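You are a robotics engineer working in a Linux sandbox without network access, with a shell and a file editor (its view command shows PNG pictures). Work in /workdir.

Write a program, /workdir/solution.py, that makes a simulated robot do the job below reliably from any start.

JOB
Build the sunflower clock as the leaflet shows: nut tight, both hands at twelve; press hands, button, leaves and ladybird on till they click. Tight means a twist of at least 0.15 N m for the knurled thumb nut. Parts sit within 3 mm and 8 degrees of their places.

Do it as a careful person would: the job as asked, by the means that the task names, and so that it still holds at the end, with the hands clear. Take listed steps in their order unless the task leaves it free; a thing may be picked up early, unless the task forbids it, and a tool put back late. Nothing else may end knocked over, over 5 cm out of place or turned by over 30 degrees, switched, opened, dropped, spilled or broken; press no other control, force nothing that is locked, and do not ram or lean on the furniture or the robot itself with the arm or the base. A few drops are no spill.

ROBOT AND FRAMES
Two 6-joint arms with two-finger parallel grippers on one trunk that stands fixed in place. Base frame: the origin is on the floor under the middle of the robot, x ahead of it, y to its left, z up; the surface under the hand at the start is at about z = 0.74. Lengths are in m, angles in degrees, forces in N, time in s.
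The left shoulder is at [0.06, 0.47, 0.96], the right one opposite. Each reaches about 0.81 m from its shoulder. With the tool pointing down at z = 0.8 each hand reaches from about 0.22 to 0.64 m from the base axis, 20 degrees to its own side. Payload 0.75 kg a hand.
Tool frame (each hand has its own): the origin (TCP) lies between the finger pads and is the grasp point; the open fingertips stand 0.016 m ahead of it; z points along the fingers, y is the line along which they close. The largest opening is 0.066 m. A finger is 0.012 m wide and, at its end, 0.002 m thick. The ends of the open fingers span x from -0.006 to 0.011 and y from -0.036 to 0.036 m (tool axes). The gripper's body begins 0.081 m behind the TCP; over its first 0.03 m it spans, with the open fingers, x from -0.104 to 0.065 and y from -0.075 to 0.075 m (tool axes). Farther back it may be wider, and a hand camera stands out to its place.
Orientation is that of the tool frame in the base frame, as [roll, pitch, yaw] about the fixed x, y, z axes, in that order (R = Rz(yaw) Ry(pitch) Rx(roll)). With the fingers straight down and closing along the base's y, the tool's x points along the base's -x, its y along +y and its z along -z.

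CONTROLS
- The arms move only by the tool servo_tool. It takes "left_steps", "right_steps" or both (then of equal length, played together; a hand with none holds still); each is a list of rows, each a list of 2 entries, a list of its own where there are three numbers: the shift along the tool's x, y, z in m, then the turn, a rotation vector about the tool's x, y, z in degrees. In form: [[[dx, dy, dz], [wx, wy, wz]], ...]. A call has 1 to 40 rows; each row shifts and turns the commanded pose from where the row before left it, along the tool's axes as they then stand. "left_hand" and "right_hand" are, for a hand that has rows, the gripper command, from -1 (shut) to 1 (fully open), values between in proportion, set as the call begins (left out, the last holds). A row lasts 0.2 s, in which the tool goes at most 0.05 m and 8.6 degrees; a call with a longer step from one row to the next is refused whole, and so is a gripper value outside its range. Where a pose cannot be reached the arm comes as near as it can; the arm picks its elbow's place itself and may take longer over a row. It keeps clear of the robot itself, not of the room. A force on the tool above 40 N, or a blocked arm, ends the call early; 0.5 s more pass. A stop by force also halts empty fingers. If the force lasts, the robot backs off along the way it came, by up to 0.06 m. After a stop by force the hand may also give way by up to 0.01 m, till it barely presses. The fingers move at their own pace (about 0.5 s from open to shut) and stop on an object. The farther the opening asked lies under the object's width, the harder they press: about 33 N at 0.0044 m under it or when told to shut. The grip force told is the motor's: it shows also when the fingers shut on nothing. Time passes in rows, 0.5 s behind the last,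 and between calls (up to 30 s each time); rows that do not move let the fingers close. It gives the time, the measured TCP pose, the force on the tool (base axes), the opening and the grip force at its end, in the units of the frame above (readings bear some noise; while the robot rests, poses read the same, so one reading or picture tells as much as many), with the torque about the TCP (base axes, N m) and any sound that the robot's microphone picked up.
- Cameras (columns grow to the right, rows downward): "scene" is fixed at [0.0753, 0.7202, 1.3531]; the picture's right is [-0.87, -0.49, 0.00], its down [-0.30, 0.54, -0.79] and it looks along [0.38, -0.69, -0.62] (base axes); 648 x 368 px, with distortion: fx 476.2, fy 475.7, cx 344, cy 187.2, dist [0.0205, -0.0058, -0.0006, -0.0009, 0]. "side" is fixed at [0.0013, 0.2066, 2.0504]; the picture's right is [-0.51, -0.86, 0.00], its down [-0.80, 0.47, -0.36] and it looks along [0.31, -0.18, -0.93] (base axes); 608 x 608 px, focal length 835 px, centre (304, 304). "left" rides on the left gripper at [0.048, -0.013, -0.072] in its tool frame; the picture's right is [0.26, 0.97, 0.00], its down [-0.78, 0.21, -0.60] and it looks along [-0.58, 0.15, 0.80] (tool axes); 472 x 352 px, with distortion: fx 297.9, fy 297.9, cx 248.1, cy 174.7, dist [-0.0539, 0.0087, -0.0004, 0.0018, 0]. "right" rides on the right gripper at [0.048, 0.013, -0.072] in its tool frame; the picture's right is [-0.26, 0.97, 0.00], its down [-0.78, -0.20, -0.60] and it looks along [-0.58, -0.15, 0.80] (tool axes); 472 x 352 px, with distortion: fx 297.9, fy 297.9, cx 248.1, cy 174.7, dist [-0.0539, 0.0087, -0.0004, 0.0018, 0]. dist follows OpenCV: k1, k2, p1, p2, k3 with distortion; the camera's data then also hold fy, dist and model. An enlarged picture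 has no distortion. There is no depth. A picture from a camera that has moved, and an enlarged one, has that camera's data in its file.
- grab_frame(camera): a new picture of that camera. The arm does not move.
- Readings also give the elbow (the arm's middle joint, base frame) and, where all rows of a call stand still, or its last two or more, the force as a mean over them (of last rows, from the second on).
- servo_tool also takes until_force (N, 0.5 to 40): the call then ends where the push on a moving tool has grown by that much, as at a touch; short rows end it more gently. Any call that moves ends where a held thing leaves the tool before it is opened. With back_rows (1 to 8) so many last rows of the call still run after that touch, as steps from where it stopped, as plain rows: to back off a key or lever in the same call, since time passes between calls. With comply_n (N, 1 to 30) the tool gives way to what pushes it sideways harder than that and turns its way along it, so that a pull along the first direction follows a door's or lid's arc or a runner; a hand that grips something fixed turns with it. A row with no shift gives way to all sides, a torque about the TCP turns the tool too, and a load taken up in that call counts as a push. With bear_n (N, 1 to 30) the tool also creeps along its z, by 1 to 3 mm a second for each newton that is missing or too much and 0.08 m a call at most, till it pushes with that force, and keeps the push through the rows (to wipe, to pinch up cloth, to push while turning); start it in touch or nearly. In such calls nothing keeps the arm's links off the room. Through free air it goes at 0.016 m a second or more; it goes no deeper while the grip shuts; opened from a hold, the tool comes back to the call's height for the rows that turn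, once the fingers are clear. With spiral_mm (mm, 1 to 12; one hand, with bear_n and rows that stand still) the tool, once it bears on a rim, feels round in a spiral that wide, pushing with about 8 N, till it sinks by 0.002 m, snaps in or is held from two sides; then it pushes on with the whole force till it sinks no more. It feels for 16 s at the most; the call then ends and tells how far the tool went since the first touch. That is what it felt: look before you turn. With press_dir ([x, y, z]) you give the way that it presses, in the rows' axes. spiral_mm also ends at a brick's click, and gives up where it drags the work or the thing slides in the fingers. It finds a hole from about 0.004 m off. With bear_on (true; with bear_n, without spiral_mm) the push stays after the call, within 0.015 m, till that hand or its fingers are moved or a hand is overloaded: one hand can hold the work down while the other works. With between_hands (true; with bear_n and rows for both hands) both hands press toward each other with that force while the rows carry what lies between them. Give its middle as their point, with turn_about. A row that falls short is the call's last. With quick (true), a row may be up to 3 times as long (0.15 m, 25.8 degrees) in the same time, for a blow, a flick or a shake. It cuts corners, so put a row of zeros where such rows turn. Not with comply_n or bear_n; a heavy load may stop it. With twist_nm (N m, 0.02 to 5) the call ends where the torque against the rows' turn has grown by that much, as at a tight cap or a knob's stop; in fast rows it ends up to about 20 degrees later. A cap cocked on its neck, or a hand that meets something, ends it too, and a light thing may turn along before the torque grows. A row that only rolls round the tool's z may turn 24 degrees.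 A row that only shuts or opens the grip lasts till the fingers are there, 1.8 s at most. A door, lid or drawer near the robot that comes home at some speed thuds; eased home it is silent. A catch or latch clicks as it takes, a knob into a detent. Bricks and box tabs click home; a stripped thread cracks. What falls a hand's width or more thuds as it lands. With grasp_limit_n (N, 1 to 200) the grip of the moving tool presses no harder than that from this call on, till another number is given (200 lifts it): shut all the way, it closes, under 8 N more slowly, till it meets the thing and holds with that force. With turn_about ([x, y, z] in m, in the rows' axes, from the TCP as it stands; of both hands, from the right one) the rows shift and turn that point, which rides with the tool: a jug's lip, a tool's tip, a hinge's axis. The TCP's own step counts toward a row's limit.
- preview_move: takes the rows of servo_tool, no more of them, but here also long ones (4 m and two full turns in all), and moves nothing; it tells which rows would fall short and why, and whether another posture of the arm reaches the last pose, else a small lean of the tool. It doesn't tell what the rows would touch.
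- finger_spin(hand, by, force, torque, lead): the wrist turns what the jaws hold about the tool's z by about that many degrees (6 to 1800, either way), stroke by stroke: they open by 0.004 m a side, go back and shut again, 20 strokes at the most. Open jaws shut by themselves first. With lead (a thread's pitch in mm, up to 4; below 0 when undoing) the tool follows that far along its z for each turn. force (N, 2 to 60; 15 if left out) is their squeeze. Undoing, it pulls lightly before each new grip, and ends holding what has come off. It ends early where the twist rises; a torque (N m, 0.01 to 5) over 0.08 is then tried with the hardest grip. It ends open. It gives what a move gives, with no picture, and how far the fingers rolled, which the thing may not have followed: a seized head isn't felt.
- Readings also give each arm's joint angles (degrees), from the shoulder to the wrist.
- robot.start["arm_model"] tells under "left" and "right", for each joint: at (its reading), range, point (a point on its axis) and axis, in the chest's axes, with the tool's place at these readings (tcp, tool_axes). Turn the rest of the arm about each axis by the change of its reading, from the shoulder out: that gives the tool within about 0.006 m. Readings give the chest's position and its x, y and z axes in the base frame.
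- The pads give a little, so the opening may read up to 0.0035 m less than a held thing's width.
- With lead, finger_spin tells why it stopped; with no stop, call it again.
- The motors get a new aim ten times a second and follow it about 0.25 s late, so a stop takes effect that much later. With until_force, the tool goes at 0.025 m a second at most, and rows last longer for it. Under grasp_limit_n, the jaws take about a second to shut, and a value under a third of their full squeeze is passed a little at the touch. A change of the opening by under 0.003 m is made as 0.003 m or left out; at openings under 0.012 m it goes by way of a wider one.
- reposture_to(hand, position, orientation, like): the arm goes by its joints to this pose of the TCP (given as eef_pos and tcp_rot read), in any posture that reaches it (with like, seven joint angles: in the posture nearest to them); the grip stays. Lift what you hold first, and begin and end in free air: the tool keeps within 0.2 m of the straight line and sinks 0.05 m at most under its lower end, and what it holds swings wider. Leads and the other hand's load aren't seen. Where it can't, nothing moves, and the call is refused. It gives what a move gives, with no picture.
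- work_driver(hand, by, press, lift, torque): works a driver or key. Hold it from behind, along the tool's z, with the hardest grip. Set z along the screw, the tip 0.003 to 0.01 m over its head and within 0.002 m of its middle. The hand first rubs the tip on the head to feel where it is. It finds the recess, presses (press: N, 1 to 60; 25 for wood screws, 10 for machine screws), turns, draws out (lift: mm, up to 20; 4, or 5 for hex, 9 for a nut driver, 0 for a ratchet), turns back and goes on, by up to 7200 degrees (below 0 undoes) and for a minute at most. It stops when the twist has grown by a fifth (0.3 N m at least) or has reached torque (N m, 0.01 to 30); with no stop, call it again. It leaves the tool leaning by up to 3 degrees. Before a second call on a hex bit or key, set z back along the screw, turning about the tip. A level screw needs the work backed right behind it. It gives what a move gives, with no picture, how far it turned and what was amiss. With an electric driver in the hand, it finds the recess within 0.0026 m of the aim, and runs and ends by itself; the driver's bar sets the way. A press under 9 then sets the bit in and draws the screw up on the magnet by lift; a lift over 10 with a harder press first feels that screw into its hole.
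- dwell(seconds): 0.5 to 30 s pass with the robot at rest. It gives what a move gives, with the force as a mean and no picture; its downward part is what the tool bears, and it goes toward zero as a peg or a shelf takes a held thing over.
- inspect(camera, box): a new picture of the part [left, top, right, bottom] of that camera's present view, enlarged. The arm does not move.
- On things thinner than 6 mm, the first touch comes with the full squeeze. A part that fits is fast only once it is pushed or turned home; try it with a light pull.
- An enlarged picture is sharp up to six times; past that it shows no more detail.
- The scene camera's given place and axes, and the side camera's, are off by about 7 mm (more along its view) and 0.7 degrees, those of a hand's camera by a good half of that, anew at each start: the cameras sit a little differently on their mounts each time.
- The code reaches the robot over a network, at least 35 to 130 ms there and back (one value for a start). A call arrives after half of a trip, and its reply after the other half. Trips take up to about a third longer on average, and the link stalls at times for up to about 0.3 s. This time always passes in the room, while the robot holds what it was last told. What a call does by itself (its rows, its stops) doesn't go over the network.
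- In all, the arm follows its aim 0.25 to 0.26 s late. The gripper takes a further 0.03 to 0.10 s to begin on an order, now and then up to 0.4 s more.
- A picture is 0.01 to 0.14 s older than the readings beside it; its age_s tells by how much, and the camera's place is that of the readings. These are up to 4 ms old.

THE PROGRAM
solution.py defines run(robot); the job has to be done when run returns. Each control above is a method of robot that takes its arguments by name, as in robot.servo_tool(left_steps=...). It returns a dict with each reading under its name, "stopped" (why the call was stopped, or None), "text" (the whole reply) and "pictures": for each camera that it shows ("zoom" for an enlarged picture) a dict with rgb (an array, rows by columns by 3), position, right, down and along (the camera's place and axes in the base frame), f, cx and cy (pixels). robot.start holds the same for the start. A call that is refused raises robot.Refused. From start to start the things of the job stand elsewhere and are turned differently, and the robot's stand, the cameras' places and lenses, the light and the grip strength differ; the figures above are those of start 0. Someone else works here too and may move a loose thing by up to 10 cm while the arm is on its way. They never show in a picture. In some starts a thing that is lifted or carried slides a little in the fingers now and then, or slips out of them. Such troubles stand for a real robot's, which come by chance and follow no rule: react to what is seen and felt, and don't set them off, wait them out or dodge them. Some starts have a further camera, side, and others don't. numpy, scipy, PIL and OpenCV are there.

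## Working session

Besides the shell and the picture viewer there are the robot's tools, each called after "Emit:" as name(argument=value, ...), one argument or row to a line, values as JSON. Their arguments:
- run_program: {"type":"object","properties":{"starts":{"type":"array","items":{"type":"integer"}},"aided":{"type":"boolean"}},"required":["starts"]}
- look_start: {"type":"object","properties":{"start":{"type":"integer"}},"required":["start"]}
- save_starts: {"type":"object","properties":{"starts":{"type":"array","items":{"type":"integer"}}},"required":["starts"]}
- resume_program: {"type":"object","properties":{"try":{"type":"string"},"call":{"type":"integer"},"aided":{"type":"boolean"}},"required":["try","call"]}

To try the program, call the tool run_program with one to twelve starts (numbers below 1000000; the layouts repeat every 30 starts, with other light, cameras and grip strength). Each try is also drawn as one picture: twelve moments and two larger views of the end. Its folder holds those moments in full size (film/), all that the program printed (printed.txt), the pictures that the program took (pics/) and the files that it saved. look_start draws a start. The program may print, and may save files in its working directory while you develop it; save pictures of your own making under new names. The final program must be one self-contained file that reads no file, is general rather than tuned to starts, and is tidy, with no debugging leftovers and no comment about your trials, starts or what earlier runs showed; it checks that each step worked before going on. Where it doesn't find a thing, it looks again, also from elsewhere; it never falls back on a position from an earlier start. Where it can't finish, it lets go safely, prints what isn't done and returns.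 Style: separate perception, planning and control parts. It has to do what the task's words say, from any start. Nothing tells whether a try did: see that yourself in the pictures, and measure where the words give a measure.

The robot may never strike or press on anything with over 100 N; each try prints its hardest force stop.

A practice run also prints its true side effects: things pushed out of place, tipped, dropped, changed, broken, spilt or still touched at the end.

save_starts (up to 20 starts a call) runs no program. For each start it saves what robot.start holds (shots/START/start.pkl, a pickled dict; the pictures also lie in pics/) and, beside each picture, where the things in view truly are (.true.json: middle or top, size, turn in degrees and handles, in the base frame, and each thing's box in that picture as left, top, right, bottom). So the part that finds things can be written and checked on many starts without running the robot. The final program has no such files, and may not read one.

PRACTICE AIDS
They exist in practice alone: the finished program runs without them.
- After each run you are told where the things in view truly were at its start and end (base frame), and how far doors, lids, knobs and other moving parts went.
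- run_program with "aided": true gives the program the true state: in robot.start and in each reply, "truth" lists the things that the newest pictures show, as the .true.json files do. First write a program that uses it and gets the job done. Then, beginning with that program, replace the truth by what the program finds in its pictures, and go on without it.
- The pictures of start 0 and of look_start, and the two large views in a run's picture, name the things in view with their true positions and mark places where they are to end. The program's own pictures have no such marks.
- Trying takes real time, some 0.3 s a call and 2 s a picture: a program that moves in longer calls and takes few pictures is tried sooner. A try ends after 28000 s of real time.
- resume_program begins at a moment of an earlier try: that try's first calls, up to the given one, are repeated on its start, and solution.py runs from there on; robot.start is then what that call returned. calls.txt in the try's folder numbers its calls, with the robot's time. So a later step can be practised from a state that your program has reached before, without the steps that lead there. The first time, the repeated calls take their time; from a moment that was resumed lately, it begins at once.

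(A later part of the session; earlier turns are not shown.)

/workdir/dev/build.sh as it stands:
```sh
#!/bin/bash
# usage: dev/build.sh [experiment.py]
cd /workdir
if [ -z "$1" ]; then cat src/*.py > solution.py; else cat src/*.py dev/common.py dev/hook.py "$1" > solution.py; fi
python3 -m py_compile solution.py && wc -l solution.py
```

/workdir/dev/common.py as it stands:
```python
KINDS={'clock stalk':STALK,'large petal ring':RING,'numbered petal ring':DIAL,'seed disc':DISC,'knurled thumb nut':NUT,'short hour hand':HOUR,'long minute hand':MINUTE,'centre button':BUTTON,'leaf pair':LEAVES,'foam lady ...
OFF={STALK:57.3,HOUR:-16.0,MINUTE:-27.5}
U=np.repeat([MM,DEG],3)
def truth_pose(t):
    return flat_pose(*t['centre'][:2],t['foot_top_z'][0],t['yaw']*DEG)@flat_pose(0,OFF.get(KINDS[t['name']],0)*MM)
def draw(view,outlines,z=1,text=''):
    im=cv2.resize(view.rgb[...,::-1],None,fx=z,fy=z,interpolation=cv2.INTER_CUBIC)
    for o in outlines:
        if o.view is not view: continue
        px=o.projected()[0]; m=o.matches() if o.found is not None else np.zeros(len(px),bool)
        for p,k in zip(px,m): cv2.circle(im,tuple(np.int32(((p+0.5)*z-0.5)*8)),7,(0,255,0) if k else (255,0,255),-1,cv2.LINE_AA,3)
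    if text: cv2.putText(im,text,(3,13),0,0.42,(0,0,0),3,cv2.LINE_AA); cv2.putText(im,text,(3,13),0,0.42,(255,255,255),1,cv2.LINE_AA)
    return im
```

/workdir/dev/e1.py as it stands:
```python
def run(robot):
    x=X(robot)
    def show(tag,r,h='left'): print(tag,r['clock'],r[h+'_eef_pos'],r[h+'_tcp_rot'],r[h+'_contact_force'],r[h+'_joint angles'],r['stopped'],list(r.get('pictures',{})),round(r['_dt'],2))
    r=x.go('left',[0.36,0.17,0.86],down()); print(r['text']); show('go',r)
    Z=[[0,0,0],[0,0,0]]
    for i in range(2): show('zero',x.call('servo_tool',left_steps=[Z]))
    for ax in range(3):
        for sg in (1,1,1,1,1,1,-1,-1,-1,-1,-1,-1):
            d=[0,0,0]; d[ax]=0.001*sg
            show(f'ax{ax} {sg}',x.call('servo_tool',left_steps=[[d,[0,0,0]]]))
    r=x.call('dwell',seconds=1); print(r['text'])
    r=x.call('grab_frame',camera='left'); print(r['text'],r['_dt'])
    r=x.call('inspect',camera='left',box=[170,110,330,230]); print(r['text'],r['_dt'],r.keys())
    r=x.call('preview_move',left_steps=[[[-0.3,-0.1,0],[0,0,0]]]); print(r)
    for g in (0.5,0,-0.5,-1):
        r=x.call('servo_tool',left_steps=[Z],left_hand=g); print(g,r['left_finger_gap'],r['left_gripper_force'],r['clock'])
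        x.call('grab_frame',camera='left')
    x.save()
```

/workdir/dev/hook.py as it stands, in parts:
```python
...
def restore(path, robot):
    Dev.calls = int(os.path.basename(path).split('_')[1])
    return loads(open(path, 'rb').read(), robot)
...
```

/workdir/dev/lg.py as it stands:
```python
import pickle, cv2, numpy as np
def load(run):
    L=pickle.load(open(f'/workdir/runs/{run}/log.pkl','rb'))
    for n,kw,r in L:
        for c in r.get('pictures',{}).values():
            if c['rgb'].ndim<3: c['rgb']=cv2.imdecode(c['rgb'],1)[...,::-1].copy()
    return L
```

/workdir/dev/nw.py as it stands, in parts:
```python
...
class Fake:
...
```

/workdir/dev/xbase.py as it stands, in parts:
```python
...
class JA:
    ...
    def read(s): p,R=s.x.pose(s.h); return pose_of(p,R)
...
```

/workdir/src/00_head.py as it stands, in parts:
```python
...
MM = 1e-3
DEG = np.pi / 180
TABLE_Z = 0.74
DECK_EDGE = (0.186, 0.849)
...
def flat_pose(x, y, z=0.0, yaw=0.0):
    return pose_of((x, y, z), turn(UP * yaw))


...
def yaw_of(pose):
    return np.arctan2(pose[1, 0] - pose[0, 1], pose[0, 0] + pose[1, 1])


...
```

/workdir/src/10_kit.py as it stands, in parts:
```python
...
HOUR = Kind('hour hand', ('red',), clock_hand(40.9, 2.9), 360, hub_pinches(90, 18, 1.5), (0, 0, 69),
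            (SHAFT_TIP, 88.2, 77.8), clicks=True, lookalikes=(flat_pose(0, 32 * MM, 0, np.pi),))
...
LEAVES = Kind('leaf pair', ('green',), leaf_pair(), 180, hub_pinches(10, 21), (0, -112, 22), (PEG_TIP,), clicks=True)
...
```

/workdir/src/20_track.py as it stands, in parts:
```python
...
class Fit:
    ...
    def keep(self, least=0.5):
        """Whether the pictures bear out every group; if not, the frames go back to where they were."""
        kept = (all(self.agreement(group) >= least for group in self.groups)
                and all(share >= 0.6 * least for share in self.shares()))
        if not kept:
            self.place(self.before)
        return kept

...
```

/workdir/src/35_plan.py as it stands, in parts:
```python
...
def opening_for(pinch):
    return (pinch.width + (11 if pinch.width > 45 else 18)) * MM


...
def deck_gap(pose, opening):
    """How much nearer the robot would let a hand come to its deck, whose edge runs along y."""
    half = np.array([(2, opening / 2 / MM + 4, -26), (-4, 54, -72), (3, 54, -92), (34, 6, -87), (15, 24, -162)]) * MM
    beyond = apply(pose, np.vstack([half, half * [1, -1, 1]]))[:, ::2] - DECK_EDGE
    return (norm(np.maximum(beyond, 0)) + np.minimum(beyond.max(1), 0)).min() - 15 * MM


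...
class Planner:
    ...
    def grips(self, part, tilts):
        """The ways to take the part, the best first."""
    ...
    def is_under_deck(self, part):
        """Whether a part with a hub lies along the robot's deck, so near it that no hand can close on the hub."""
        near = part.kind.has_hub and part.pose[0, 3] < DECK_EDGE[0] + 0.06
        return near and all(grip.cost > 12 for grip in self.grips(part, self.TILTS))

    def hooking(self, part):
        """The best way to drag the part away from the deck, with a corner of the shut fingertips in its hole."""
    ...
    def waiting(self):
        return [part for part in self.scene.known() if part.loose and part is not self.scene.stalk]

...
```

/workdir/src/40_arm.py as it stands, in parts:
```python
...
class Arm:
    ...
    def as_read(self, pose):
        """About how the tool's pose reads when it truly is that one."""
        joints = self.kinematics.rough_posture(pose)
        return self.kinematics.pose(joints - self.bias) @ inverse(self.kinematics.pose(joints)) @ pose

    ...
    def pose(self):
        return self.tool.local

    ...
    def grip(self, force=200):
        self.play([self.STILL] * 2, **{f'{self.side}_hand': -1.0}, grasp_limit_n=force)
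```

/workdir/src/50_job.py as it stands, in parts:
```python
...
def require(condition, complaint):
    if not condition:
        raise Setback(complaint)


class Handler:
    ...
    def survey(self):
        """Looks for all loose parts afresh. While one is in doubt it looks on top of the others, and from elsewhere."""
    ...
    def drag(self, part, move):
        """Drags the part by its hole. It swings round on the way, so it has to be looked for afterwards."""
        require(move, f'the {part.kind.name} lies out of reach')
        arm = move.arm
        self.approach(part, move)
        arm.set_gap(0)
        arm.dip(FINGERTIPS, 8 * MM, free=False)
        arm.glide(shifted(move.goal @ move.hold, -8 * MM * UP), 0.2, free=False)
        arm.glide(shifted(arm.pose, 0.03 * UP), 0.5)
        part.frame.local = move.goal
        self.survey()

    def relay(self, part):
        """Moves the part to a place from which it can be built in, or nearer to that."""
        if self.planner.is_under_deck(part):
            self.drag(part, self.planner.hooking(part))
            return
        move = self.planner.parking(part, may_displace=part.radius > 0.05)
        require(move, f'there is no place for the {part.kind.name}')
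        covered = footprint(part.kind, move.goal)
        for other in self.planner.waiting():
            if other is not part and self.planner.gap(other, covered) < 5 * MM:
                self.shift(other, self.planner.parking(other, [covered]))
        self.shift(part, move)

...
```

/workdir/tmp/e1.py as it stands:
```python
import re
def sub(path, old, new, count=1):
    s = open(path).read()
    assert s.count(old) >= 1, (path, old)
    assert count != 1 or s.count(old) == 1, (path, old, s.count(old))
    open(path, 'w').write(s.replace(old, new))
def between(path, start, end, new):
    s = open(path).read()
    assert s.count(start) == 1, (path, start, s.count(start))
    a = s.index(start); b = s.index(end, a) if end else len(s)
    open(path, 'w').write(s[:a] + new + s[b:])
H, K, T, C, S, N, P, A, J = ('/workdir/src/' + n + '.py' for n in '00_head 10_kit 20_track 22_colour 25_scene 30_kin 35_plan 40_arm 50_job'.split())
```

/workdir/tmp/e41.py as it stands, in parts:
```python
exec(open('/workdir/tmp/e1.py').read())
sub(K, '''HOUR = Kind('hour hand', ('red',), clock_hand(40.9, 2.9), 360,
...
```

```bash
cd /workdir; cat tmp/g42.py; cat dev/x3.py; cat dev/x0.py; cat src/10_kit.py | sed -n 1,200p
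```

```text
exec(open('/workdir/dev/nw.py').read())
job=restore('runs/037_start82/state_1246_thumb_tight.pkl',Fake(22))
h=job.handler; pl=h.planner; part=job.scene.parts[HOUR]
print([(p.kind.name,pl.is_under_deck(p)) for p in pl.waiting()]); m=pl.hooking(part); print(m.cost,m.arm.side,m.pinch,m.goal[:3,3])
for x in (0.19,0.2,0.21,0.22,0.23,0.24,0.25,0.26):
    row=[]
    for yaw in range(0,360,30):
        part.frame.local=flat_pose(x,-0.16,TABLE_Z,yaw*DEG); g=pl.grips(part,pl.TILTS)
        row.append(f"{'D' if pl.is_under_deck(part) else ' '}{min(g[0].cost,99):4.0f}")
    print(x,*row, round(pl.hooking(part).cost,1))
def experiment(robot):
    job = Job(robot); h = job.handler
    for arm in h.arms: h.calibrate(arm)
    h.survey()
    h.planner.choose_site()
    part = job.scene.parts[HOUR]
    def truth(word):
        robot.grab_frame(camera='right'); robot.grab_frame(camera='scene')
        t = Dev.truth['short hour hand']; print(word, np.round(t['centre'], 3), round(t['yaw']), t['tilt'], Dev.calls - t['call'])
    variant = int(robot.start['pictures']['scene']['rgb'].sum()) % 3
    if variant == 0:
        HOUR.pinches += [Pinch(0, 0, 2, 270 + s, 18, 10) for s in (-50, 50)]
    for _ in range(2):
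        job.attempt(h.relay, part); truth('skew' if variant == 0 else 'drag')
        move = h.planner.mounting(part)
        g = h.planner.grips(part, (0,))
        if g and g[0].cost < 7: break
    print('upright grip', g and round(g[0].cost, 1))
def experiment(robot):
    Job.SETBACKS = 6
    job = Job(robot); job.run()
    Dev.current = None
    if Dev.truth: true_state(job)


# =============================================================================
# The kit and the gripper (sizes in mm)
# =============================================================================

def turned(points, degrees):
    return np.asarray(points, float) @ turn(UP * degrees * DEG)[:2, :2].T


def arc(radius, start, end, count):
    angles = np.linspace(start, end, count)
    return radius * np.c_[np.cos(angles), np.sin(angles)]


def mirrored(half):
    """A petal or leaf along x from its upper edge, which starts at the tip."""
    return [(u, -v) for u, v in half[:0:-1]] + half


def house(half_width, eaves, ridge, top, bottom):
    return [(-half_width, bottom), (half_width, bottom), (half_width, eaves),
            (ridge, top), (-ridge, top), (-half_width, eaves)]


def petal_ring(petal, phase):
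    outline = np.vstack([turned(petal, phase + 30 * k) for k in range(12)])
    return [Prism(outline, [house(14.7, 5.3, 5.3, 15.7, -12.7)], 0, 10.55)]


def washer(radius, hole, thickness):
    return [Prism(circle(radius), [circle(hole, 24)], 0, thickness)]


def knurled_washer():
    teeth = circle(1, 48) * np.tile([13.4, 12.5], 24)[:, None]
    return [Prism(teeth, [circle(4.65, 24)], 0, 9.75)]


def clock_hand(length, hole):
    neck = np.arcsin(4.4 / 8.9)
    arrow = [(4.4, length - 16.9), (7.4, length - 15), (0, length), (-7.4, length - 15), (-4.4, length - 16.9)]
    return [Prism([*arrow, *arc(8.9, np.pi / 2 + neck, 2.5 * np.pi - neck, 32)], [circle(hole, 24)], 0, 8.95)]


def leaf_pair():
    leaf = mirrored([(69.1, 0), (61.5, 5.75), (54, 10), (45, 13.8), (34, 15.8), (23, 14), (15.5, 10.4), (8.5, 4.55)])
    return washer(10.35, 3.66, 11.75) + [Prism(turned(leaf, angle), [], 0.15, 11.75) for angle in (10, 190)]


SHAFT_TIP, BOSS_TOP, PEG_TIP = 94.4, 43, 30.8


def stalk_shape():
    neck = np.arcsin(15 / 46.8)
    plate = [(-15, -160), (15, -160), *arc(46.8, neck - np.pi / 2, 1.5 * np.pi - neck, 64)]
    shaft = [[(3.85, 41.3), (3.85, 64)], [(2.67, 64), (2.67, 77.8)], [(1.93, 77.8), (1.93, 88.2)],
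             [(1.3, 88.2), (1.3, 92.9), (0.8, SHAFT_TIP)]]
    return ([Prism(plate, [], 0, 21.5), Prism(house(14, 5, 5.8, 14.07, -12), [], 21.5, 41.3)]
            + [Lathe(profile) for profile in shaft]
            + [Lathe([(2.93, 21.5), (2.93, 28.8), (1.44, PEG_TIP)], (0, y)) for y in (-112, -144)])


@dataclass(frozen=True)
class Pinch:
    """Where the fingertips take a part: their middle, the bearing of the tool's x axis, and the part's width there."""
    x: float
    y: float
    z: float
    bearing: float
    width: float
    cost: float = 0.0


@dataclass(eq=False)
class Kind:
    """A part of the kit. Its frame has its origin at the foot of its hole and, once built in, the stalk's axes."""
    name: str
    colours: tuple
    solids: list
    period: int             # the turn in degrees after which it looks the same; 0 if it is round
    pinches: list
    seat: tuple = ()        # where its origin ends on the stalk
    gates: tuple = ()       # on its way down: the height of each tip or shoulder that may catch it
    clicks: bool = False
    lookalikes: tuple = ()  # other poses in which its outline is nearly the same
    thread: float = 0.0     # how far above its seat it stays until it is screwed down

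    def skin(self):
        """Points spread over its upper side."""
        hull = np.vstack([solid.hull_points() for solid in self.solids])
        spacing = max(2 * MM, np.ptp(hull[:, :2], axis=0).max() / 40)
        axes = [np.arange(low + spacing / 2, high, spacing) for low, high in zip(hull.min(0)[:2], hull.max(0)[:2])]
        heights = np.arange(0.5 * MM, 0.05, 0.5 * MM)
        grid = np.stack(np.meshgrid(*axes, heights), -1).reshape(-1, len(heights), 3)
        filled = np.any([s.contains(grid) & (heights > s.bottom) & (heights < s.top) for s in self.solids], axis=0)
        return np.c_[grid[:, 0, :2], (filled * heights).max(1) + 0.7 * MM][filled.any(1)]

    def rim(self):
        """Its skin, and points all along its upper edges."""
        edges = [solid.edges(np.array([0.3, 0, 1.0]), 3 * MM)[0] for solid in self.solids]
        return np.vstack([self.skin[::2], *edges])

    @property
    def rest(self):
        return self.seat[2] + self.thread

    @property
    def has_hub(self):
        """Whether it is held by a round hub from which arms stand out."""
        return self.clicks and self.period > 0

    @property
    def tip(self):
        """The height of its post."""
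        return PEG_TIP if self.seat[1] else SHAFT_TIP

    @property
    def bite(self):
        """How far below a gate it has to be, to be surely past it."""
        return 3 if BOSS_TOP in self.gates else 1.5

    def seat_pose(self):
        return pose_of(np.array(self.seat) * MM)

    def misturn(self, yaw):
        """How far that turn is from the nearest one that looks like none."""
        return wrap(yaw, self.period * DEG) if self.period else 0.0


def rim_pinches(width):
    return [Pinch(0, 0, 3, bearing, width) for bearing in range(0, 360, 15)]


def hub_pinches(axis, width, blind=0.0):
    """Across a hub with arms along the axis; blind is the cost of having the first arm right under the camera."""
    return [Pinch(0, 0, 3, bearing + skew, width, cost + abs(skew) / 8)
            for bearing, cost in ((axis, blind), (axis + 180, 0)) for skew in (0, -20, 20)]


def petal_pinches(phase, radius, width):
    """Across each pair of neighbouring petals, where their outer edges run parallel."""
    return [Pinch(*turned((radius, 0), bearing), 1.5, bearing, width) for bearing in range(phase, 360, 30)]


PETAL_TURNS = tuple(flat_pose(0, 0, 0, angle * DEG) for angle in range(30, 360, 30))

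STALK = Kind('stalk', ('green',), stalk_shape(), 360,
             [Pinch(0, y, 5, bearing, 30, -y / 40) for y in (-72, -90, -108, -128, -150) for bearing in (90, 270)]
             + [Pinch(0, -3, 25, bearing, 28, 3) for bearing in (90, 270)]
             + [Pinch(0, 1, 25, bearing, 26, 3) for bearing in (0, 180)])
RING = Kind('large petal ring', ('orange', 'ochre'),
            petal_ring(mirrored([(81.9, 0), (72.8, 7.4), (60.7, 11.7), (49.3, 12.4), (38.4, 9.6)]), 15),
            360, petal_pinches(0, 66, 53), (0, 0, 22), (BOSS_TOP,), lookalikes=PETAL_TURNS)
DIAL = Kind('numbered petal ring', ('yellow',),
            petal_ring(mirrored([(73.9, 0), (65.75, 7.5), (54.8, 11.65), (46, 12.3)])[:-1], 0),
            360, petal_pinches(15, 60.5, 50), (0, 0, 33), (BOSS_TOP,), lookalikes=PETAL_TURNS)
DISC = Kind('seed disc', ('brown',), washer(27.9, 4.68, 11.6), 0, rim_pinches(56), (0, 0, 44), (SHAFT_TIP, 77.8, 64))
NUT = Kind('thumb nut', ('ochre', 'white', 'yellow'), knurled_washer(), 0, rim_pinches(26), (0, 0, 56),
           (SHAFT_TIP, 77.8, 64), thread=5)
HOUR = Kind('hour hand', ('red',), clock_hand(40.9, 2.9), 360, hub_pinches(90, 18, 1.5), (0, 0, 69),
            (SHAFT_TIP, 88.2, 77.8), clicks=True, lookalikes=(flat_pose(0, 32 * MM, 0, np.pi),))
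MINUTE = Kind('minute hand', ('blue',), clock_hand(63.9, 2.31), 360, hub_pinches(90, 18, 1.5), (0, 0, 79),
              (SHAFT_TIP, 88.2), clicks=True, lookalikes=(flat_pose(0, 55 * MM, 0, np.pi),))
BUTTON = Kind('button', ('ochre', 'yellow'),
              [Lathe([(7.53, 0), (7.53, 8.9), (5.88, 11.65), (2.8, 13.5), (0.2, 13.85)])],
              0, rim_pinches(15), (0, 0, 89), (SHAFT_TIP,), clicks=True)
LEAVES = Kind('leaf pair', ('green',), leaf_pair(), 180, hub_pinches(10, 21), (0, -112, 22), (PEG_TIP,), clicks=True)
LADYBIRD = Kind('ladybird', ('red',), [Lathe([(11.6, 0), (11.6, 9.3), (10.15, 13.4), (6.7, 16.5), (0.2, 17.6)])],
                0, rim_pinches(23), (0, -144, 22), (PEG_TIP,), clicks=True)
STEPS = (RING, DIAL, DISC, NUT, HOUR, MINUTE, BUTTON, LEAVES, LADYBIRD)
KIT = (STALK, *STEPS)
STEM_END = Pinch(0, -152, 6, 270, 30)

FULL_OPENING = 66 * MM
FINGERTIPS = np.array([4.0, 0.0, 15.0]) * MM


def box_corners(xs, ys, zs):
    return list(itertools.product(xs, ys, zs))


def finger_shape(side):
    """The blade of the finger on that side of the tool's y, with the inner face of its tip at y = 0."""
    return Block(box_corners((-0.8, 9.1), (-0.1 * side, 1.55 * side), (14,)),
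                 box_corners((-14.2, 16.8), (3.5 * side, 17.9 * side), (-24,)))


def finger_root(side):
    return Block([], box_corners((-14.2, 16.8), (3.5 * side, 17.9 * side), (-24,))
                 + box_corners((-28, 27), (5 * side, 24 * side), (-62,)))


PALM = Block([], box_corners((-104, 30), (-75, 75), (-81, -130)))
CAMERA_HOUSING = Block([], box_corners((34, 66), (-28, 28), (-68, -110)))
```

```bash
cd /workdir; ls runs | tail -30; ls runs/042* | head -40
```

```text
040_start94
040_start95
040_start96
040_start97
040_start98
040_start99
041_start103
041_start104
041_start105
041_start106
041_start107
041_start108
041_start109
041_start110
041_start111
041_start112
041_start113
041_start114
042_start1012
042_start1042
042_start1072
042_start1102
042_start112
042_start1132
042_start1162
042_start1192
042_start1222
042_start1252
042_start1282
042_start1312
runs/042_start1012:
calls.txt
film
film.png
log.txt
moves.pkl
ov
pics
printed.txt
rec
solution.py

runs/042_start1042:
calls.txt
film
film.png
log.txt
moves.pkl
ov
pics
printed.txt
rec
solution.py

runs/042_start1072:
calls.txt
film
film.png
log.txt
moves.pkl
ov
pics
printed.txt
rec
solution.py

runs/042_start1102:
calls.txt
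film
film.png
```

```bash
cd /workdir; cat runs/042_start1042/printed.txt | head -40; cut -c1-200 runs/042_start1042/log.txt | head -60; cat dev/nw.py
```

```text
Setback: the hour hand is lost from sight.
drag [ 0.21 -0.23  0.74] 18 0 0
Setback: the hour hand is not where it was.
drag [ 0.21 -0.23  0.74] 18 0 0
upright grip 433.0
calls 257 real 312 cpu 37
[1]   . servo_ l 2 {'left_hand': 1.0} t 1.00 F [-2.0, 1.3, 0.4] [-0.59, 1.1, -0.43] M [-0.11, -0.08, -0.01] gap 66.00  
[3]   ~ calibrate_f 0.95 tries 2
[4]   . servo_ l 2 {'left_hand': -0.24} t 3.50 F [-1.1, 1.4, -1.5] [-0.79, 1.03, -0.57] M [-0.07, -0.04, -0.02] gap 25.20  
[6]   ~ calibrate_f 0.98 tries 1
[7]   . servo_ r 2 {'right_hand': 1.0} t 5.90 F [0.0, -0.4, -0.6] [-0.53, -0.58, -0.47] M [0.13, 0.01, 0.01] gap 66.00  
[9]   ~ calibrate_f 1.00 tries 2
[10]   . servo_ r 2 {'right_hand': -0.24} t 8.40 F [-1.0, -0.2, -0.7] [-0.46, -0.48, -0.77] M [0.1, -0.01, 0.01] gap 25.30  
[12]   ~ calibrate_f 0.95 tries 1
[12] >> survey
[13]   . servo_ l 14  t 13.20 F [-2.2, -0.2, -2.0]  M [-0.01, -0.09, 0.01] gap 25.20  
[14]   . servo_ l 2 {'left_hand': 1.0} t 14.40 F [-2.0, -0.3, -1.6] [-2.22, -0.51, -1.4] M [0.02, -0.08, -0.02] gap 65.60  
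[15]   . servo_ r 13  t 17.60 F [-3.0, 0.3, -1.6]  M [0.02, -0.14, 0.01] gap 25.30  
[16]   . servo_ r 2 {'right_hand': 1.0} t 18.90 F [-2.9, 0.6, -1.5] [-2.36, 0.16, -2.39] M [-0.01, -0.09, -0.01] gap 65.30  
[17]   . servo_ l 9  t 21.30 F [-3.0, 2.0, -0.9]  M [0.0, -0.08, 0.0] gap 65.60  
[48]   . servo_ l 7  t 44.70 F [2.1, -2.1, 0.9]  M [-0.04, -0.12, -0.01] gap 65.60  
[73]   . servo_ l 7  t 63.60 F [-1.5, 4.4, -1.4]  M [-0.06, -0.08, -0.01] gap 65.60  
[94]   . servo_ l 6  t 79.90 F [-4.3, 4.0, -2.4]  M [-0.1, -0.05, 0.01] gap 65.60  
[107]   . servo_ l 16  t 92.90 F [5.9, -4.7, -0.4]  M [0.05, 0.14, 0.03] gap 65.60  
[122]   . servo_ l 14  t 107.70 F [0.6, -0.9, 0.3]  M [0.13, 0.02, 0.0] gap 65.60  
[131]   . servo_ l 6  t 115.90 F [2.2, -3.1, 0.7]  M [-0.11, -0.04, -0.01] gap 65.60  
[150]   . servo_ l 11  t 134.40 F [-3.3, -0.7, -2.0]  M [0.0, -0.11, 0.02] gap 65.60  
[151]   . servo_ r 9  t 136.90 F [-3.9, -3.1, -2.2]  M [0.02, -0.14, 0.03] gap 65.30  
[160]   . servo_ r 7  t 145.80 F [3.2, 2.6, 1.5]  M [0.02, 0.05, 0.03] gap 65.30  
[171]   . servo_ r 7  t 155.20 F [-1.9, -3.5, -2.1]  M [0.08, -0.12, 0.0] gap 65.30  
[182]   . servo_ r 6  t 165.30 F [-3.6, -5.9, -1.8]  M [0.11, -0.01, 0.0] gap 65.30  
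[193]   . servo_ r 16  t 177.30 F [5.6, 5.6, 1.0]  M [-0.03, 0.14, -0.01] gap 65.30  
[208]   . servo_ r 14  t 193.70 F [-0.6, -0.6, 2.2]  M [-0.13, 0.04, 0.03] gap 65.30  
[217]   . servo_ r 6  t 202.50 F [1.1, 3.8, 0.5]  M [0.16, -0.06, 0.0] gap 65.30  
[232]   . servo_ r 11  t 218.80 F [-3.1, 0.3, -1.8]  M [0.05, -0.13, 0.0] gap 65.30  
[233]    found stal 0.93/3 larg 0.97/4 numb 0.95/4 seed 0.93/5 thum 0.83/2 hour 0.90/3 minu 0.99/2 butt 0.95/4 leaf 0.89/3 lady 0.98/4 offsets [-0.6 -0.1  0.2  2.6 -0.9  0.2] [-1.8 -0.5  0.7  3.2  1.1
[233] >> relay hour hand
[233] >> drag hour hand right tilt 42 cost 1.0
[234]   . repost r 0 {'hand': 'right', 'position': [0.3058656071177618, -0.5042205936387637, 1.0611229408075022], 'orientation': [-176.22552052734275, -7.426370220224042, -178.1985726134714], 'like': 
[235]   . servo_ r 33  t 227.50 F [-0.8, -0.1, 1.9]  M [-0.04, 0.14, -0.01] gap 65.30  
[236]   . servo_ r 2 {'right_hand': -0.45} t 228.90 F [-0.3, -1.8, 0.5] [-0.07, -0.16, 1.05] M [0.01, 0.05, -0.03] gap 17.70  
[238]   ~ sight_hour 0.97 tries 1
[241]   . servo_ r 6  t 233.40 F [1.1, -0.7, 1.3]  M [-0.13, 0.09, 0.08] gap 17.70  
[242]   . servo_ r 1  t 234.20 F [-1.2, -1.6, -1.4]  M [0.06, -0.13, 0.0] gap 17.70  
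[242]    settled [-0.4 -1.   3.2] 0.6
[244]   ? FAILED sight_hour 0.07 tries 3
[246]   ? FAILED sight_hour 0.09 tries 3
[246] !! setback drag the hour hand is lost from sight
[248] >> relay hour hand
[248] >> drag hour hand right tilt 42 cost 1.0
[249]   . repost r 0 {'hand': 'right', 'position': [0.22378501144262297, -0.16492373575371483, 0.7886979113273294], 'orientation': [-179.96621807989536, 39.708553186559584, 19.135181365998548], 'like'
[250]   . servo_ r 8  t 240.60 F [1.1, 0.3, 2.5]  M [-0.04, 0.1, 0.02] gap 17.70  
[251]   . servo_ r 2 {'right_hand': -0.45} t 241.70 F [0.6, 0.4, 1.1] [0.34, 0.38, 1.63] M [-0.08, 0.12, 0.01] gap 17.70  
[253]   ? FAILED sight_hour 0.08 tries 3
[255]   ? FAILED sight_hour 0.10 tries 3
[255] !! setback drag the hour hand is not where it was
import sys,json,pickle,glob; sys.path.insert(0,'/workdir/dev')
from lg import *; from mont import montage
for f in sorted(glob.glob('/workdir/src/*.py')): exec(compile(open(f).read(),f,'exec'))
exec(open('/workdir/dev/common.py').read())
np.set_printoptions(precision=2,suppress=True,linewidth=200)
def layout(s):
    T={}
    for f in glob.glob(f'/workdir/shots/{s%30}/pics/*.true.json'):
        d=json.load(open(f))
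        for t in (d if isinstance(d,list) else d.get('things',d)): T[t['name']]=t
    return T
def undist(c):
    K=np.array([[c['f'],0,c['cx']-0.5],[0,c.get('fy',c['f']),c['cy']-0.5],[0,0,1]]); K2=K.copy(); K2[1,1]=c['f']
    d=dict(c); d['rgb']=cv2.undistort(c['rgb'],K,np.array(c['dist']),None,K2); return d
class Fake:
    Refused=KeyError
    def __init__(s,n): s.start=pickle.load(open(f'/workdir/shots/{n}/start.pkl','rb'))
exec(open('/workdir/dev/hook.py').read())
import os
Dev.log=sys.stdout; OVS=[]
def _overlay(fit,label): OVS.append(_picture(fit,label))
_note=Arm.note
Arm.note=lambda s,r: r and _note(s,r)
class Replay:
    Refused=KeyError
    def __init__(s,shots): s.shots=[dict(p,rgb=cv2.imdecode(p['rgb'],1)) if 'rgb' in p else p for p in shots]; s.k=0
    def dwell(s,**kw):
        if 'rgb' in s.shots[s.k]: return None
        s.k+=1; return s.shots[s.k-1]
    def inspect(s,**kw): s.k+=1; return {'pictures':{'zoom':s.shots[s.k-1]}}
def record(path):
    name,state,shots,truth=pickle.load(open(path,'rb')); r=Replay(shots); scene,a,k=loads(state,r)
    return name,scene,a,k,r,truth
def replay(path):
    name,scene,a,k,r,truth=record(path); return getattr(scene,name)(*a,**k),scene,a
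def recs(run,pat='*'): return sorted(glob.glob(f'/workdir/runs/{run}/rec/{pat}.pkl'))
class Cropper:
    """Answers inspect from one recorded full picture."""
    def __init__(s): s.shot=None
    def dwell(s,**kw): return None
    def inspect(s,camera,box):
        p=dict(s.shot); H,W=p['rgb'].shape[:2]; l,t,r,b=box; z=min(W/(r-l),H/(b-t))
        p['rgb']=cv2.warpAffine(p['rgb'],np.array([[z,0,(0.5-l)*z-0.5],[0,z,(0.5-t)*z-0.5]]),(int((r-l)*z),int((b-t)*z)),flags=cv2.INTER_CUBIC)
        p.update(f=p['f']*z,cx=(p['cx']-l)*z,cy=(p['cy']-t)*z); return {'pictures':{'zoom':p}}
```

View /workdir/runs/042_start1042/film.png

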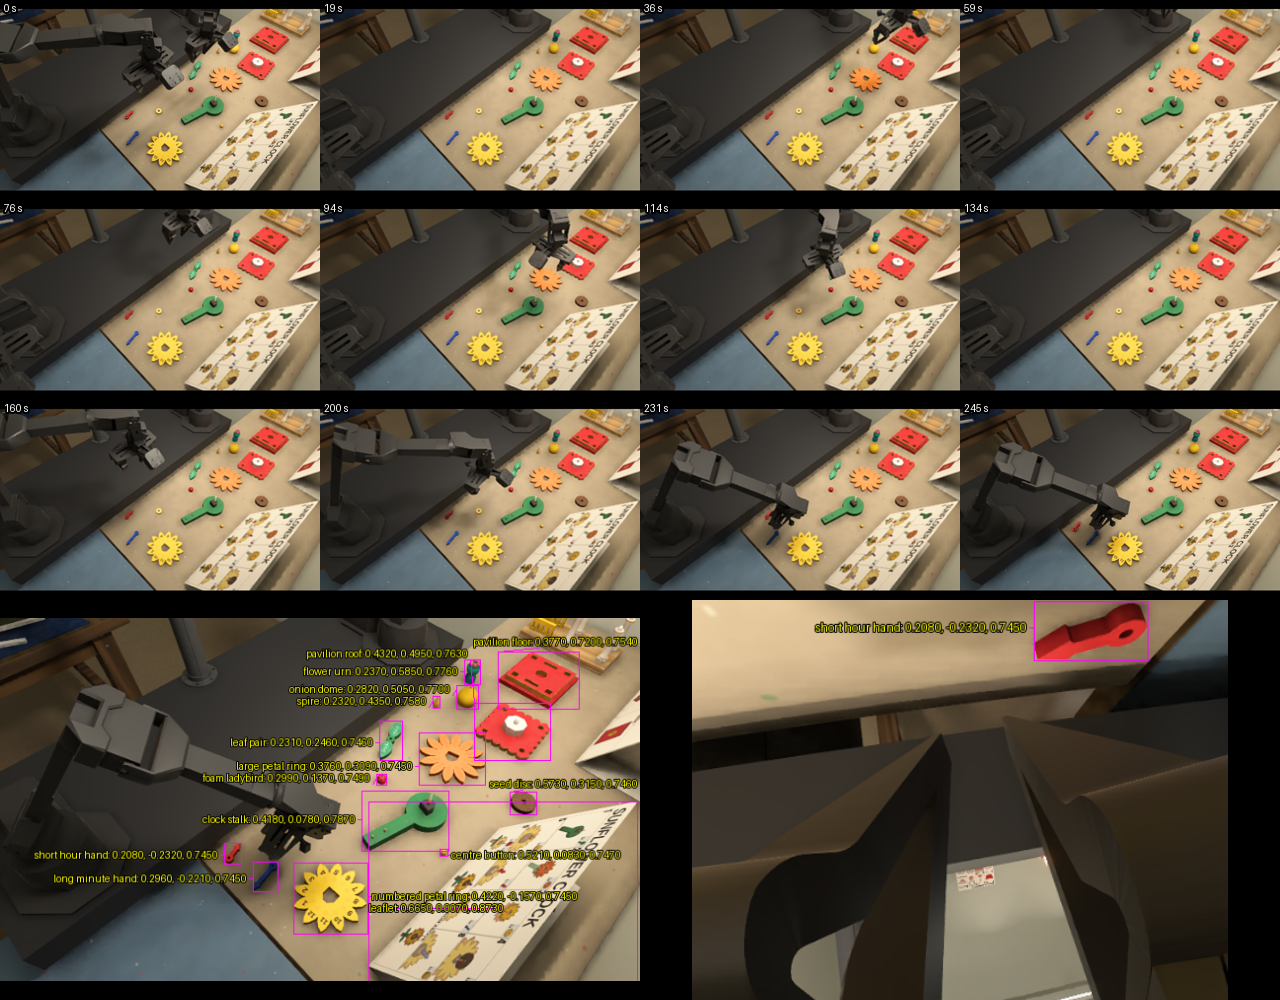

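```bash
cd /workdir; cat > tmp/g43.py <<'E'
exec(open('/workdir/dev/nw.py').read())
job=restore('runs/037_start82/state_1246_thumb_tight.pkl',Fake(22))
h=job.handler; pl=h.planner
for p in pl.waiting():
    g=pl.grips(p,pl.TILTS)
    print(p.kind.name, p.pose[:3,3], round(yaw_of(p.pose)/DEG), [(round(m.cost,1), m.arm.side, m.pinch.bearing, round(deck_gap(m.arm.as_read(p.pose@m.hold), opening_for(m.pinch))/MM,1)) for m in g[:3]])
for kind in (HOUR,LEAVES):
  part=job.scene.parts[kind]; keep=part.frame.local
  print(kind.name)
  for x in (0.2,0.21,0.22,0.23,0.24,0.25,0.26,0.27):
    row=[]
    for yaw in range(0,180,15):
        part.frame.local=flat_pose(x,keep[1,3],TABLE_Z,yaw*DEG); g=pl.grips(part,pl.TILTS)
        m=g[0]
        row.append(f"{min(m.cost,99):3.0f}/{deck_gap(m.arm.as_read(part.pose@m.hold), opening_for(m.pinch))/MM:3.0f}")
    print(x,*row)
  part.frame.local=keep
print(DECK_EDGE)
E
python3 tmp/g43.py; grep -h 'leaf' runs/037_start82/log.txt runs/040_start*/log.txt | grep '>>' | grep -i 'shift\|relay' | cut -c1-150 | head -30
```

```text
hour hand [ 0.2  -0.18  0.74] 6 [(np.float64(398.8), 'right', 250, np.float64(-34.9)), (np.float64(410.8), 'right', 270, np.float64(-35.6)), (np.float64(411.9), 'right', 110, np.float64(-35.4))]
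minute hand [ 0.29 -0.19  0.74] -170 [(np.float64(0.0), 'right', 270, np.float64(34.4)), (np.float64(0.5), 'right', 270, np.float64(29.9)), (np.float64(1.2), 'right', 270, np.float64(26.7))]
button [0.52 0.08 0.74] 0 [(np.float64(0.5), 'left', 165, np.float64(263.2)), (np.float64(0.7), 'left', 105, np.float64(257.7)), (np.float64(0.8), 'left', 150, np.float64(263.2))]
leaf pair [0.23 0.24 0.74] 100 [(np.float64(16.2), 'left', 190, np.float64(0.2)), (np.float64(17.7), 'left', 190, np.float64(-2.2)), (np.float64(28.8), 'left', 190, np.float64(-5.3))]
ladybird [0.35 0.19 0.74] 0 [(np.float64(0.0), 'left', 0, np.float64(133.4)), (np.float64(0.0), 'left', 15, np.float64(124.4)), (np.float64(0.0), 'left', 30, np.float64(111.9))]
hour hand
0.2  99/-35  99/-25  14/ -1   6/  5   4/  9   2/  7   2/ 10   2/  9   4/  6   6/  5  13/  0  99/-15
0.21  99/-25  99/-15   7/  8   4/ 12   2/  7   1/ 10   1/ 14   1/ 15   3/ 10   5/ 15   9/  6  34/ -5
0.22  99/-15  14/ -1   5/ 13   3/ 10   2/ 17   1/ 20   1/ 24   1/ 12   2/ 11   4/ 16   7/  9  17/  2
0.23  45/ -8   7/  5   4/ 16   2/ 10   1/ 15   0/  9   0/ 14   0/ 22   1/  9   3/ 13   6/ 11  21/  8
0.24  13/  1   5/ 10   3/ 16   1/ 11   1/ 25   0/ 20   0/ 24   0/ 11   1/ 19   3/ 23   6/ 10  18/ -2
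0.25   6/  5   3/ 12   1/  8   1/ 21   0/ 17   0/ 30   0/ 34   0/ 21   1/  9   3/  6   4/  9   6/  5
0.26   2/  3   1/  8   0/  8   0/ 16   0/ 27   0/ 40   0/ 44   1/ 31   2/ 19   3/ 16   3/  8   3/  4
0.27   1/ 13   0/ 14   0/ 19   0/ 26   0/ 37   0/ 50   1/ 55   4/ 59   7/ 45  10/ 26   7/ 17   4/ 13
leaf pair
0.2   2/  9   4/ 11   6/  7   9/  3  38/ -7  99/-33  99/-33  21/ -1   7/  4   5/  6   3/  8   2/ 10
0.21   1/ 13   2/ 11   4/ 13   6/  8  10/  3  99/-25  99/-31  15/  4   6/ 14   4/ 16   1/ 14   1/ 13
0.22   1/ 23   1/ 10   3/ 13   4/ 11   7/  6  99/-15  29/  0  14/  8   5/ 15   3/ 16   1/ 11   0/ 23
0.23   0/ 14   1/ 20   2/ 15   3/ 10   6/ 11  35/ -6  19/  7  14/  1   5/ 12   3/ 26   1/ 21   0/ 13
0.24   0/ 24   0/ 11   1/ 15   2/  9   4/  6   8/  4  15/  7   9/  7   3/ 10   1/  6   0/ 10   0/ 23
0.25   0/ 34   0/ 21   0/ 17   1/ 12   3/ 10   5/  5   4/  2   3/  9   1/  6   0/ 16   0/ 19   0/ 18
0.26   0/ 44   0/ 31   0/ 20   0/ 16   0/  9   1/  5   1/  5   0/  9   0/ 16   0/ 26   0/ 29   0/ 28
0.27   0/ 54   0/ 41   0/ 30   0/ 21   0/ 16   0/ 14   0/ 15   0/ 19   0/ 26   0/ 36   0/ 39   0/ 38
(0.186, 0.849)
[1560] >> relay leaf pair
[225] >> relay leaf pair
```

```bash
cd /workdir; cat > tmp/e50.py <<'E'
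exec(open('/workdir/tmp/e1.py').read())
sub(P,"all(grip.cost > 12 for grip in self.grips(part, self.TILTS))","all(grip.cost > 30 for grip in self.grips(part, self.TILTS))")
sub(J,"""        part.frame.local = move.goal
        self.survey()
""","""        part.frame.local = move.goal
        self.survey()
        require(part.certainty and not self.planner.is_under_deck(part), f'the {part.kind.name} has not come along')
""")
sub(J,"""            self.drag(part, self.planner.hooking(part))
            return
""","""            self.drag(part, self.planner.hooking(part))
""")
E
python3 tmp/e50.py; dev/build.sh; sed -n 1,260p src/00_head.py
```

```text
2497 solution.py
"""Builds the sunflower clock with two arms.

The hand cameras find the parts by colour and measure them by fitting their shapes to the edges in enlarged
pictures. The stalk is laid where both arms reach it. Then one hand brings each part to its post, in the leaflet's
order, while the other looks on from the side or holds the stalk. After a setback the hands let go, look for all
loose parts afresh and go on from there.

The file has five parts: geometry, the kit's shapes, perception, planning and control. Lengths are in metres and
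angles in radians; the measures of shapes and grips, and the slacks of fits, are in mm and degrees.
"""
import contextlib
import functools
import itertools
import re
from dataclasses import dataclass, replace

import cv2
import numpy as np
from scipy.optimize import least_squares
from scipy.spatial import ConvexHull
from scipy.spatial.transform import Rotation

MM = 1e-3
DEG = np.pi / 180
TABLE_Z = 0.74
DECK_EDGE = (0.186, 0.849)
UP = np.array([0.0, 0.0, 1.0])
HANGING = np.diag([1.0, -1.0, -1.0, 1.0])


# =============================================================================
# Geometry
# =============================================================================

def pose_of(position=(0, 0, 0), rotation=np.eye(3)):
    pose = np.eye(4)
    pose[:3, :3], pose[:3, 3] = rotation, position
    return pose


def turn(vector):
    return cv2.Rodrigues(np.asarray(vector, float))[0]


def turn_vector(rotation):
    return Rotation.from_matrix(rotation[:3, :3]).as_rotvec()


def nearest_rotation(matrix):
    left, _, right = np.linalg.svd(matrix)
    return left @ right


def flat_pose(x, y, z=0.0, yaw=0.0):
    return pose_of((x, y, z), turn(UP * yaw))


def inverse(pose):
    return pose_of(-pose[:3, :3].T @ pose[:3, 3], pose[:3, :3].T)


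def apply(pose, points):
    return np.asarray(points) @ pose[:3, :3].T + pose[:3, 3]


def nudge(pose, step):
    """The pose shifted and turned along its own axes."""
    return pose @ pose_of(step[:3], turn(step[3:]))


def step_between(first, second):
    """The inverse of nudge."""
    relative = inverse(first) @ second
    return np.r_[relative[:3, 3], turn_vector(relative)]


def shifted(pose, shift):
    return pose_of(pose[:3, 3] + shift, pose[:3, :3])


def backed(pose, distance):
    """The pose drawn back along its own z."""
    return pose @ pose_of((0, 0, -distance))


def yaw_of(pose):
    return np.arctan2(pose[1, 0] - pose[0, 1], pose[0, 0] + pose[1, 1])


def tilt_of(pose):
    return np.arccos(np.clip(pose[2, 2], -1, 1))


def wrap(angle, period=2 * np.pi):
    return (angle + period / 2) % period - period / 2


def heading(angle):
    return np.array([np.cos(angle), np.sin(angle), 0.0])


def bearing_of(vector):
    return np.arctan2(vector[1], vector[0])


def norm(vectors):
    return np.linalg.norm(vectors, axis=-1)


def unit(vectors):
    return vectors / np.maximum(norm(vectors), 1e-12)[..., None]


def circle(radius, sides=48):
    angles = np.arange(sides) * 2 * np.pi / sides
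    return radius * np.c_[np.cos(angles), np.sin(angles)]


class Prism:
    """A flat shape of even thickness: an outline and holes, all counter-clockwise, in mm."""
    CELL = 0.1 * MM

    def __init__(self, outline, holes, bottom, top):
        self.loops = [np.asarray(outline, float) * MM] + [np.asarray(h, float)[::-1] * MM for h in holes]
        self.bottom, self.top = bottom * MM, top * MM
        self.corner = self.loops[0].min(0) - MM
        self.raster = None

    def hull_points(self):
        return np.vstack([np.c_[self.loops[0], np.full(len(self.loops[0]), z)] for z in (self.bottom, self.top)])

    def edges(self, eye, spacing):
        """Points and tangents on the edges that show from the eye."""
        points, tangents = [], []
        for loop in self.loops:
            sides = np.roll(loop, -1, 0) - loop
            ends = np.cumsum(norm(sides))
            count = max(int(ends[-1] / spacing), 8)
            along = (np.arange(count) + 0.5) * ends[-1] / count
            side = np.searchsorted(ends, along)
            ways = unit(sides)
            flat = loop[side] + sides[side] - ways[side] * (ends[side] - along)[:, None]
            facing = ways[:, 1] * (eye[0] - loop[:, 0]) - ways[:, 0] * (eye[1] - loop[:, 1]) > 0
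            for z, open_face in ((self.top, eye[2] > self.top), (self.bottom, eye[2] < self.bottom)):
                shown = facing[side] | open_face
                points.append(np.c_[flat, np.full(count, z)][shown])
                tangents.append(np.c_[ways[side], np.zeros(count)][shown])
            before = np.roll(ways, 1, 0)
            convex = before[:, 0] * ways[:, 1] - before[:, 1] * ways[:, 0] > 0
            for corner in loop[convex & (facing != np.roll(facing, 1))]:
                slant = norm(eye[:2] - corner) / norm(eye - np.r_[corner, self.top])
                rungs = int((self.top - self.bottom) * slant / spacing)
                heights = self.bottom + (np.arange(rungs) + 0.5) / max(rungs, 1) * (self.top - self.bottom)
                points.append(np.c_[np.tile(corner, (rungs, 1)), heights])
                tangents.append(np.tile(UP, (rungs, 1)))
        return np.vstack(points), np.vstack(tangents)

    def contains(self, points):
        if self.raster is None:
            size = np.ceil((self.loops[0].max(0) + MM - self.corner) / self.CELL).astype(int)
            raster = np.zeros(size[::-1], np.uint8)
            cv2.fillPoly(raster, [np.int32((loop - self.corner) / self.CELL) for loop in self.loops], 1)
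            self.raster = cv2.erode(raster, np.ones((3, 3), np.uint8)).astype(bool)
        cells = np.clip(((points[..., :2] - self.corner) / self.CELL).astype(int), 0,
                        np.array(self.raster.shape[::-1]) - 1)
        return self.raster[cells[..., 1], cells[..., 0]]

    def hides(self, points, eye):
        return hides_within(self, points, eye, 14)


class Lathe:
    """An upright turned shape: (radius, height) pairs from the bottom up, in mm."""

    def __init__(self, profile, centre=(0, 0)):
        self.profile = np.asarray(profile, float) * MM
        self.centre = np.r_[centre, 0.0] * MM
        self.bottom, self.top = self.profile[0, 1], self.profile[-1, 1]

    def hull_points(self):
        return np.vstack([np.c_[circle(r, 16), np.full(16, z)] for r, z in self.profile]) + self.centre

    def edges(self, eye, spacing):
        """Points and tangents on the outline as seen from the eye."""
        eye = eye - self.centre
        bearing, away = np.arctan2(eye[1], eye[0]), np.hypot(*eye[:2])
        rise = np.diff(self.profile, axis=0)
        normals = np.vstack([[0, -1], unit(np.c_[rise[:, 1], -rise[:, 0]]), [0, 1]])
        points, tangents = [], []
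        for index, (radius, z) in enumerate(self.profile):
            count = max(int(2 * np.pi * radius / spacing), 6)
            angles = bearing + (np.arange(count) + 0.5) * 2 * np.pi / count
            below, above = (n[0] * (away * np.cos(angles - bearing) - radius) + n[1] * (eye[2] - z) > 0
                            for n in normals[index:index + 2])
            angles = angles[below != above]
            points.append(np.c_[radius * np.cos(angles), radius * np.sin(angles), np.full(len(angles), z)])
            tangents.append(np.c_[-np.sin(angles), np.cos(angles), np.zeros(len(angles))])
        for (radius, z), (wider, higher), (out, up) in zip(self.profile, rise, normals[1:]):
            limb = (radius - up / max(out, 1e-9) * (eye[2] - z)) / max(away, 1e-9)
            if abs(limb) >= 1:
                continue
            for angle in (bearing - np.arccos(limb), bearing + np.arccos(limb)):
                start, way = radius * heading(angle) + z * UP, wider * heading(angle) + higher * UP
                count = int(norm(np.cross(way, unit(eye - start))) / spacing + 0.5)
                points.append(start + np.outer((np.arange(count) + 0.5) / max(count, 1), way))
                tangents.append(np.tile(unit(way), (count, 1)))
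        return np.vstack(points) + self.centre, np.vstack(tangents)

    def contains(self, points):
        radius = np.interp(points[..., 2], self.profile[:, 1], self.profile[:, 0])
        return norm(points[..., :2] - self.centre[:2]) < radius - 0.08 * MM

    def hides(self, points, eye):
        return hides_within(self, points, eye, 24)


def hides_within(solid, points, eye, probes):
    """Whether the lines from the points to the eye pass through an upright solid."""
    rays = eye - points
    climb = np.where(np.abs(rays[:, 2]) < 1e-9, 1e-9, rays[:, 2])
    enter, leave = np.sort(np.clip(np.c_[solid.bottom - points[:, 2], solid.top - points[:, 2]]
                                   / climb[:, None], 0, 1), axis=1).T
    shares = enter[:, None] + np.outer(leave - enter, np.linspace(0.02, 0.98, probes))
    return solid.contains(points[:, None] + shares[..., None] * rays[:, None]).any(1) & (leave - enter > 1e-5)


class Block:
    """A convex shape given by its corners in mm. Among the cut corners, where it goes on, it has no edges."""

    def __init__(self, corners, cut=()):
        self.corners = np.array([*corners, *cut], float) * MM
        hull = ConvexHull(self.corners)
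        self.planes = hull.equations
        ridges = [(face, other, *np.delete(hull.simplices[face], k))
                  for face, others in enumerate(hull.neighbors) for k, other in enumerate(others) if face < other]
        self.ridges = [ridge for ridge in ridges if min(ridge[2:]) < len(corners)]

    def hull_points(self):
        return self.corners

    def edges(self, eye, spacing):
        """Points and tangents on the outline as seen from the eye."""
        facing = self.planes @ np.r_[eye, 1] > 0
        points, tangents = [np.zeros((0, 3))], [np.zeros((0, 3))]
        for face, other, first, second in self.ridges:
            if facing[face] != facing[other]:
                start, way = self.corners[first], self.corners[second] - self.corners[first]
                count = int(norm(np.cross(way, unit(eye - start))) / spacing + 0.5)
                points.append(start + np.outer((np.arange(count) + 0.5) / max(count, 1), way))
                tangents.append(np.tile(unit(way), (count, 1)))
        return np.vstack(points), np.vstack(tangents)

    def distance(self, points):
        return (points @ self.planes[:, :3].T + self.planes[:, 3]).max(1)

    def hides(self, points, eye):
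        outside = points @ self.planes[:, :3].T + self.planes[:, 3] + 0.03 * MM
        rate = (eye - points) @ self.planes[:, :3].T
        crossing = -outside / np.where(np.abs(rate) < 1e-12, 1e-12, rate)
        return (np.where(rate < 0, crossing, 0).max(1).clip(0) < np.where(rate >= 0, crossing, 1).min(1).clip(None, 1))
```

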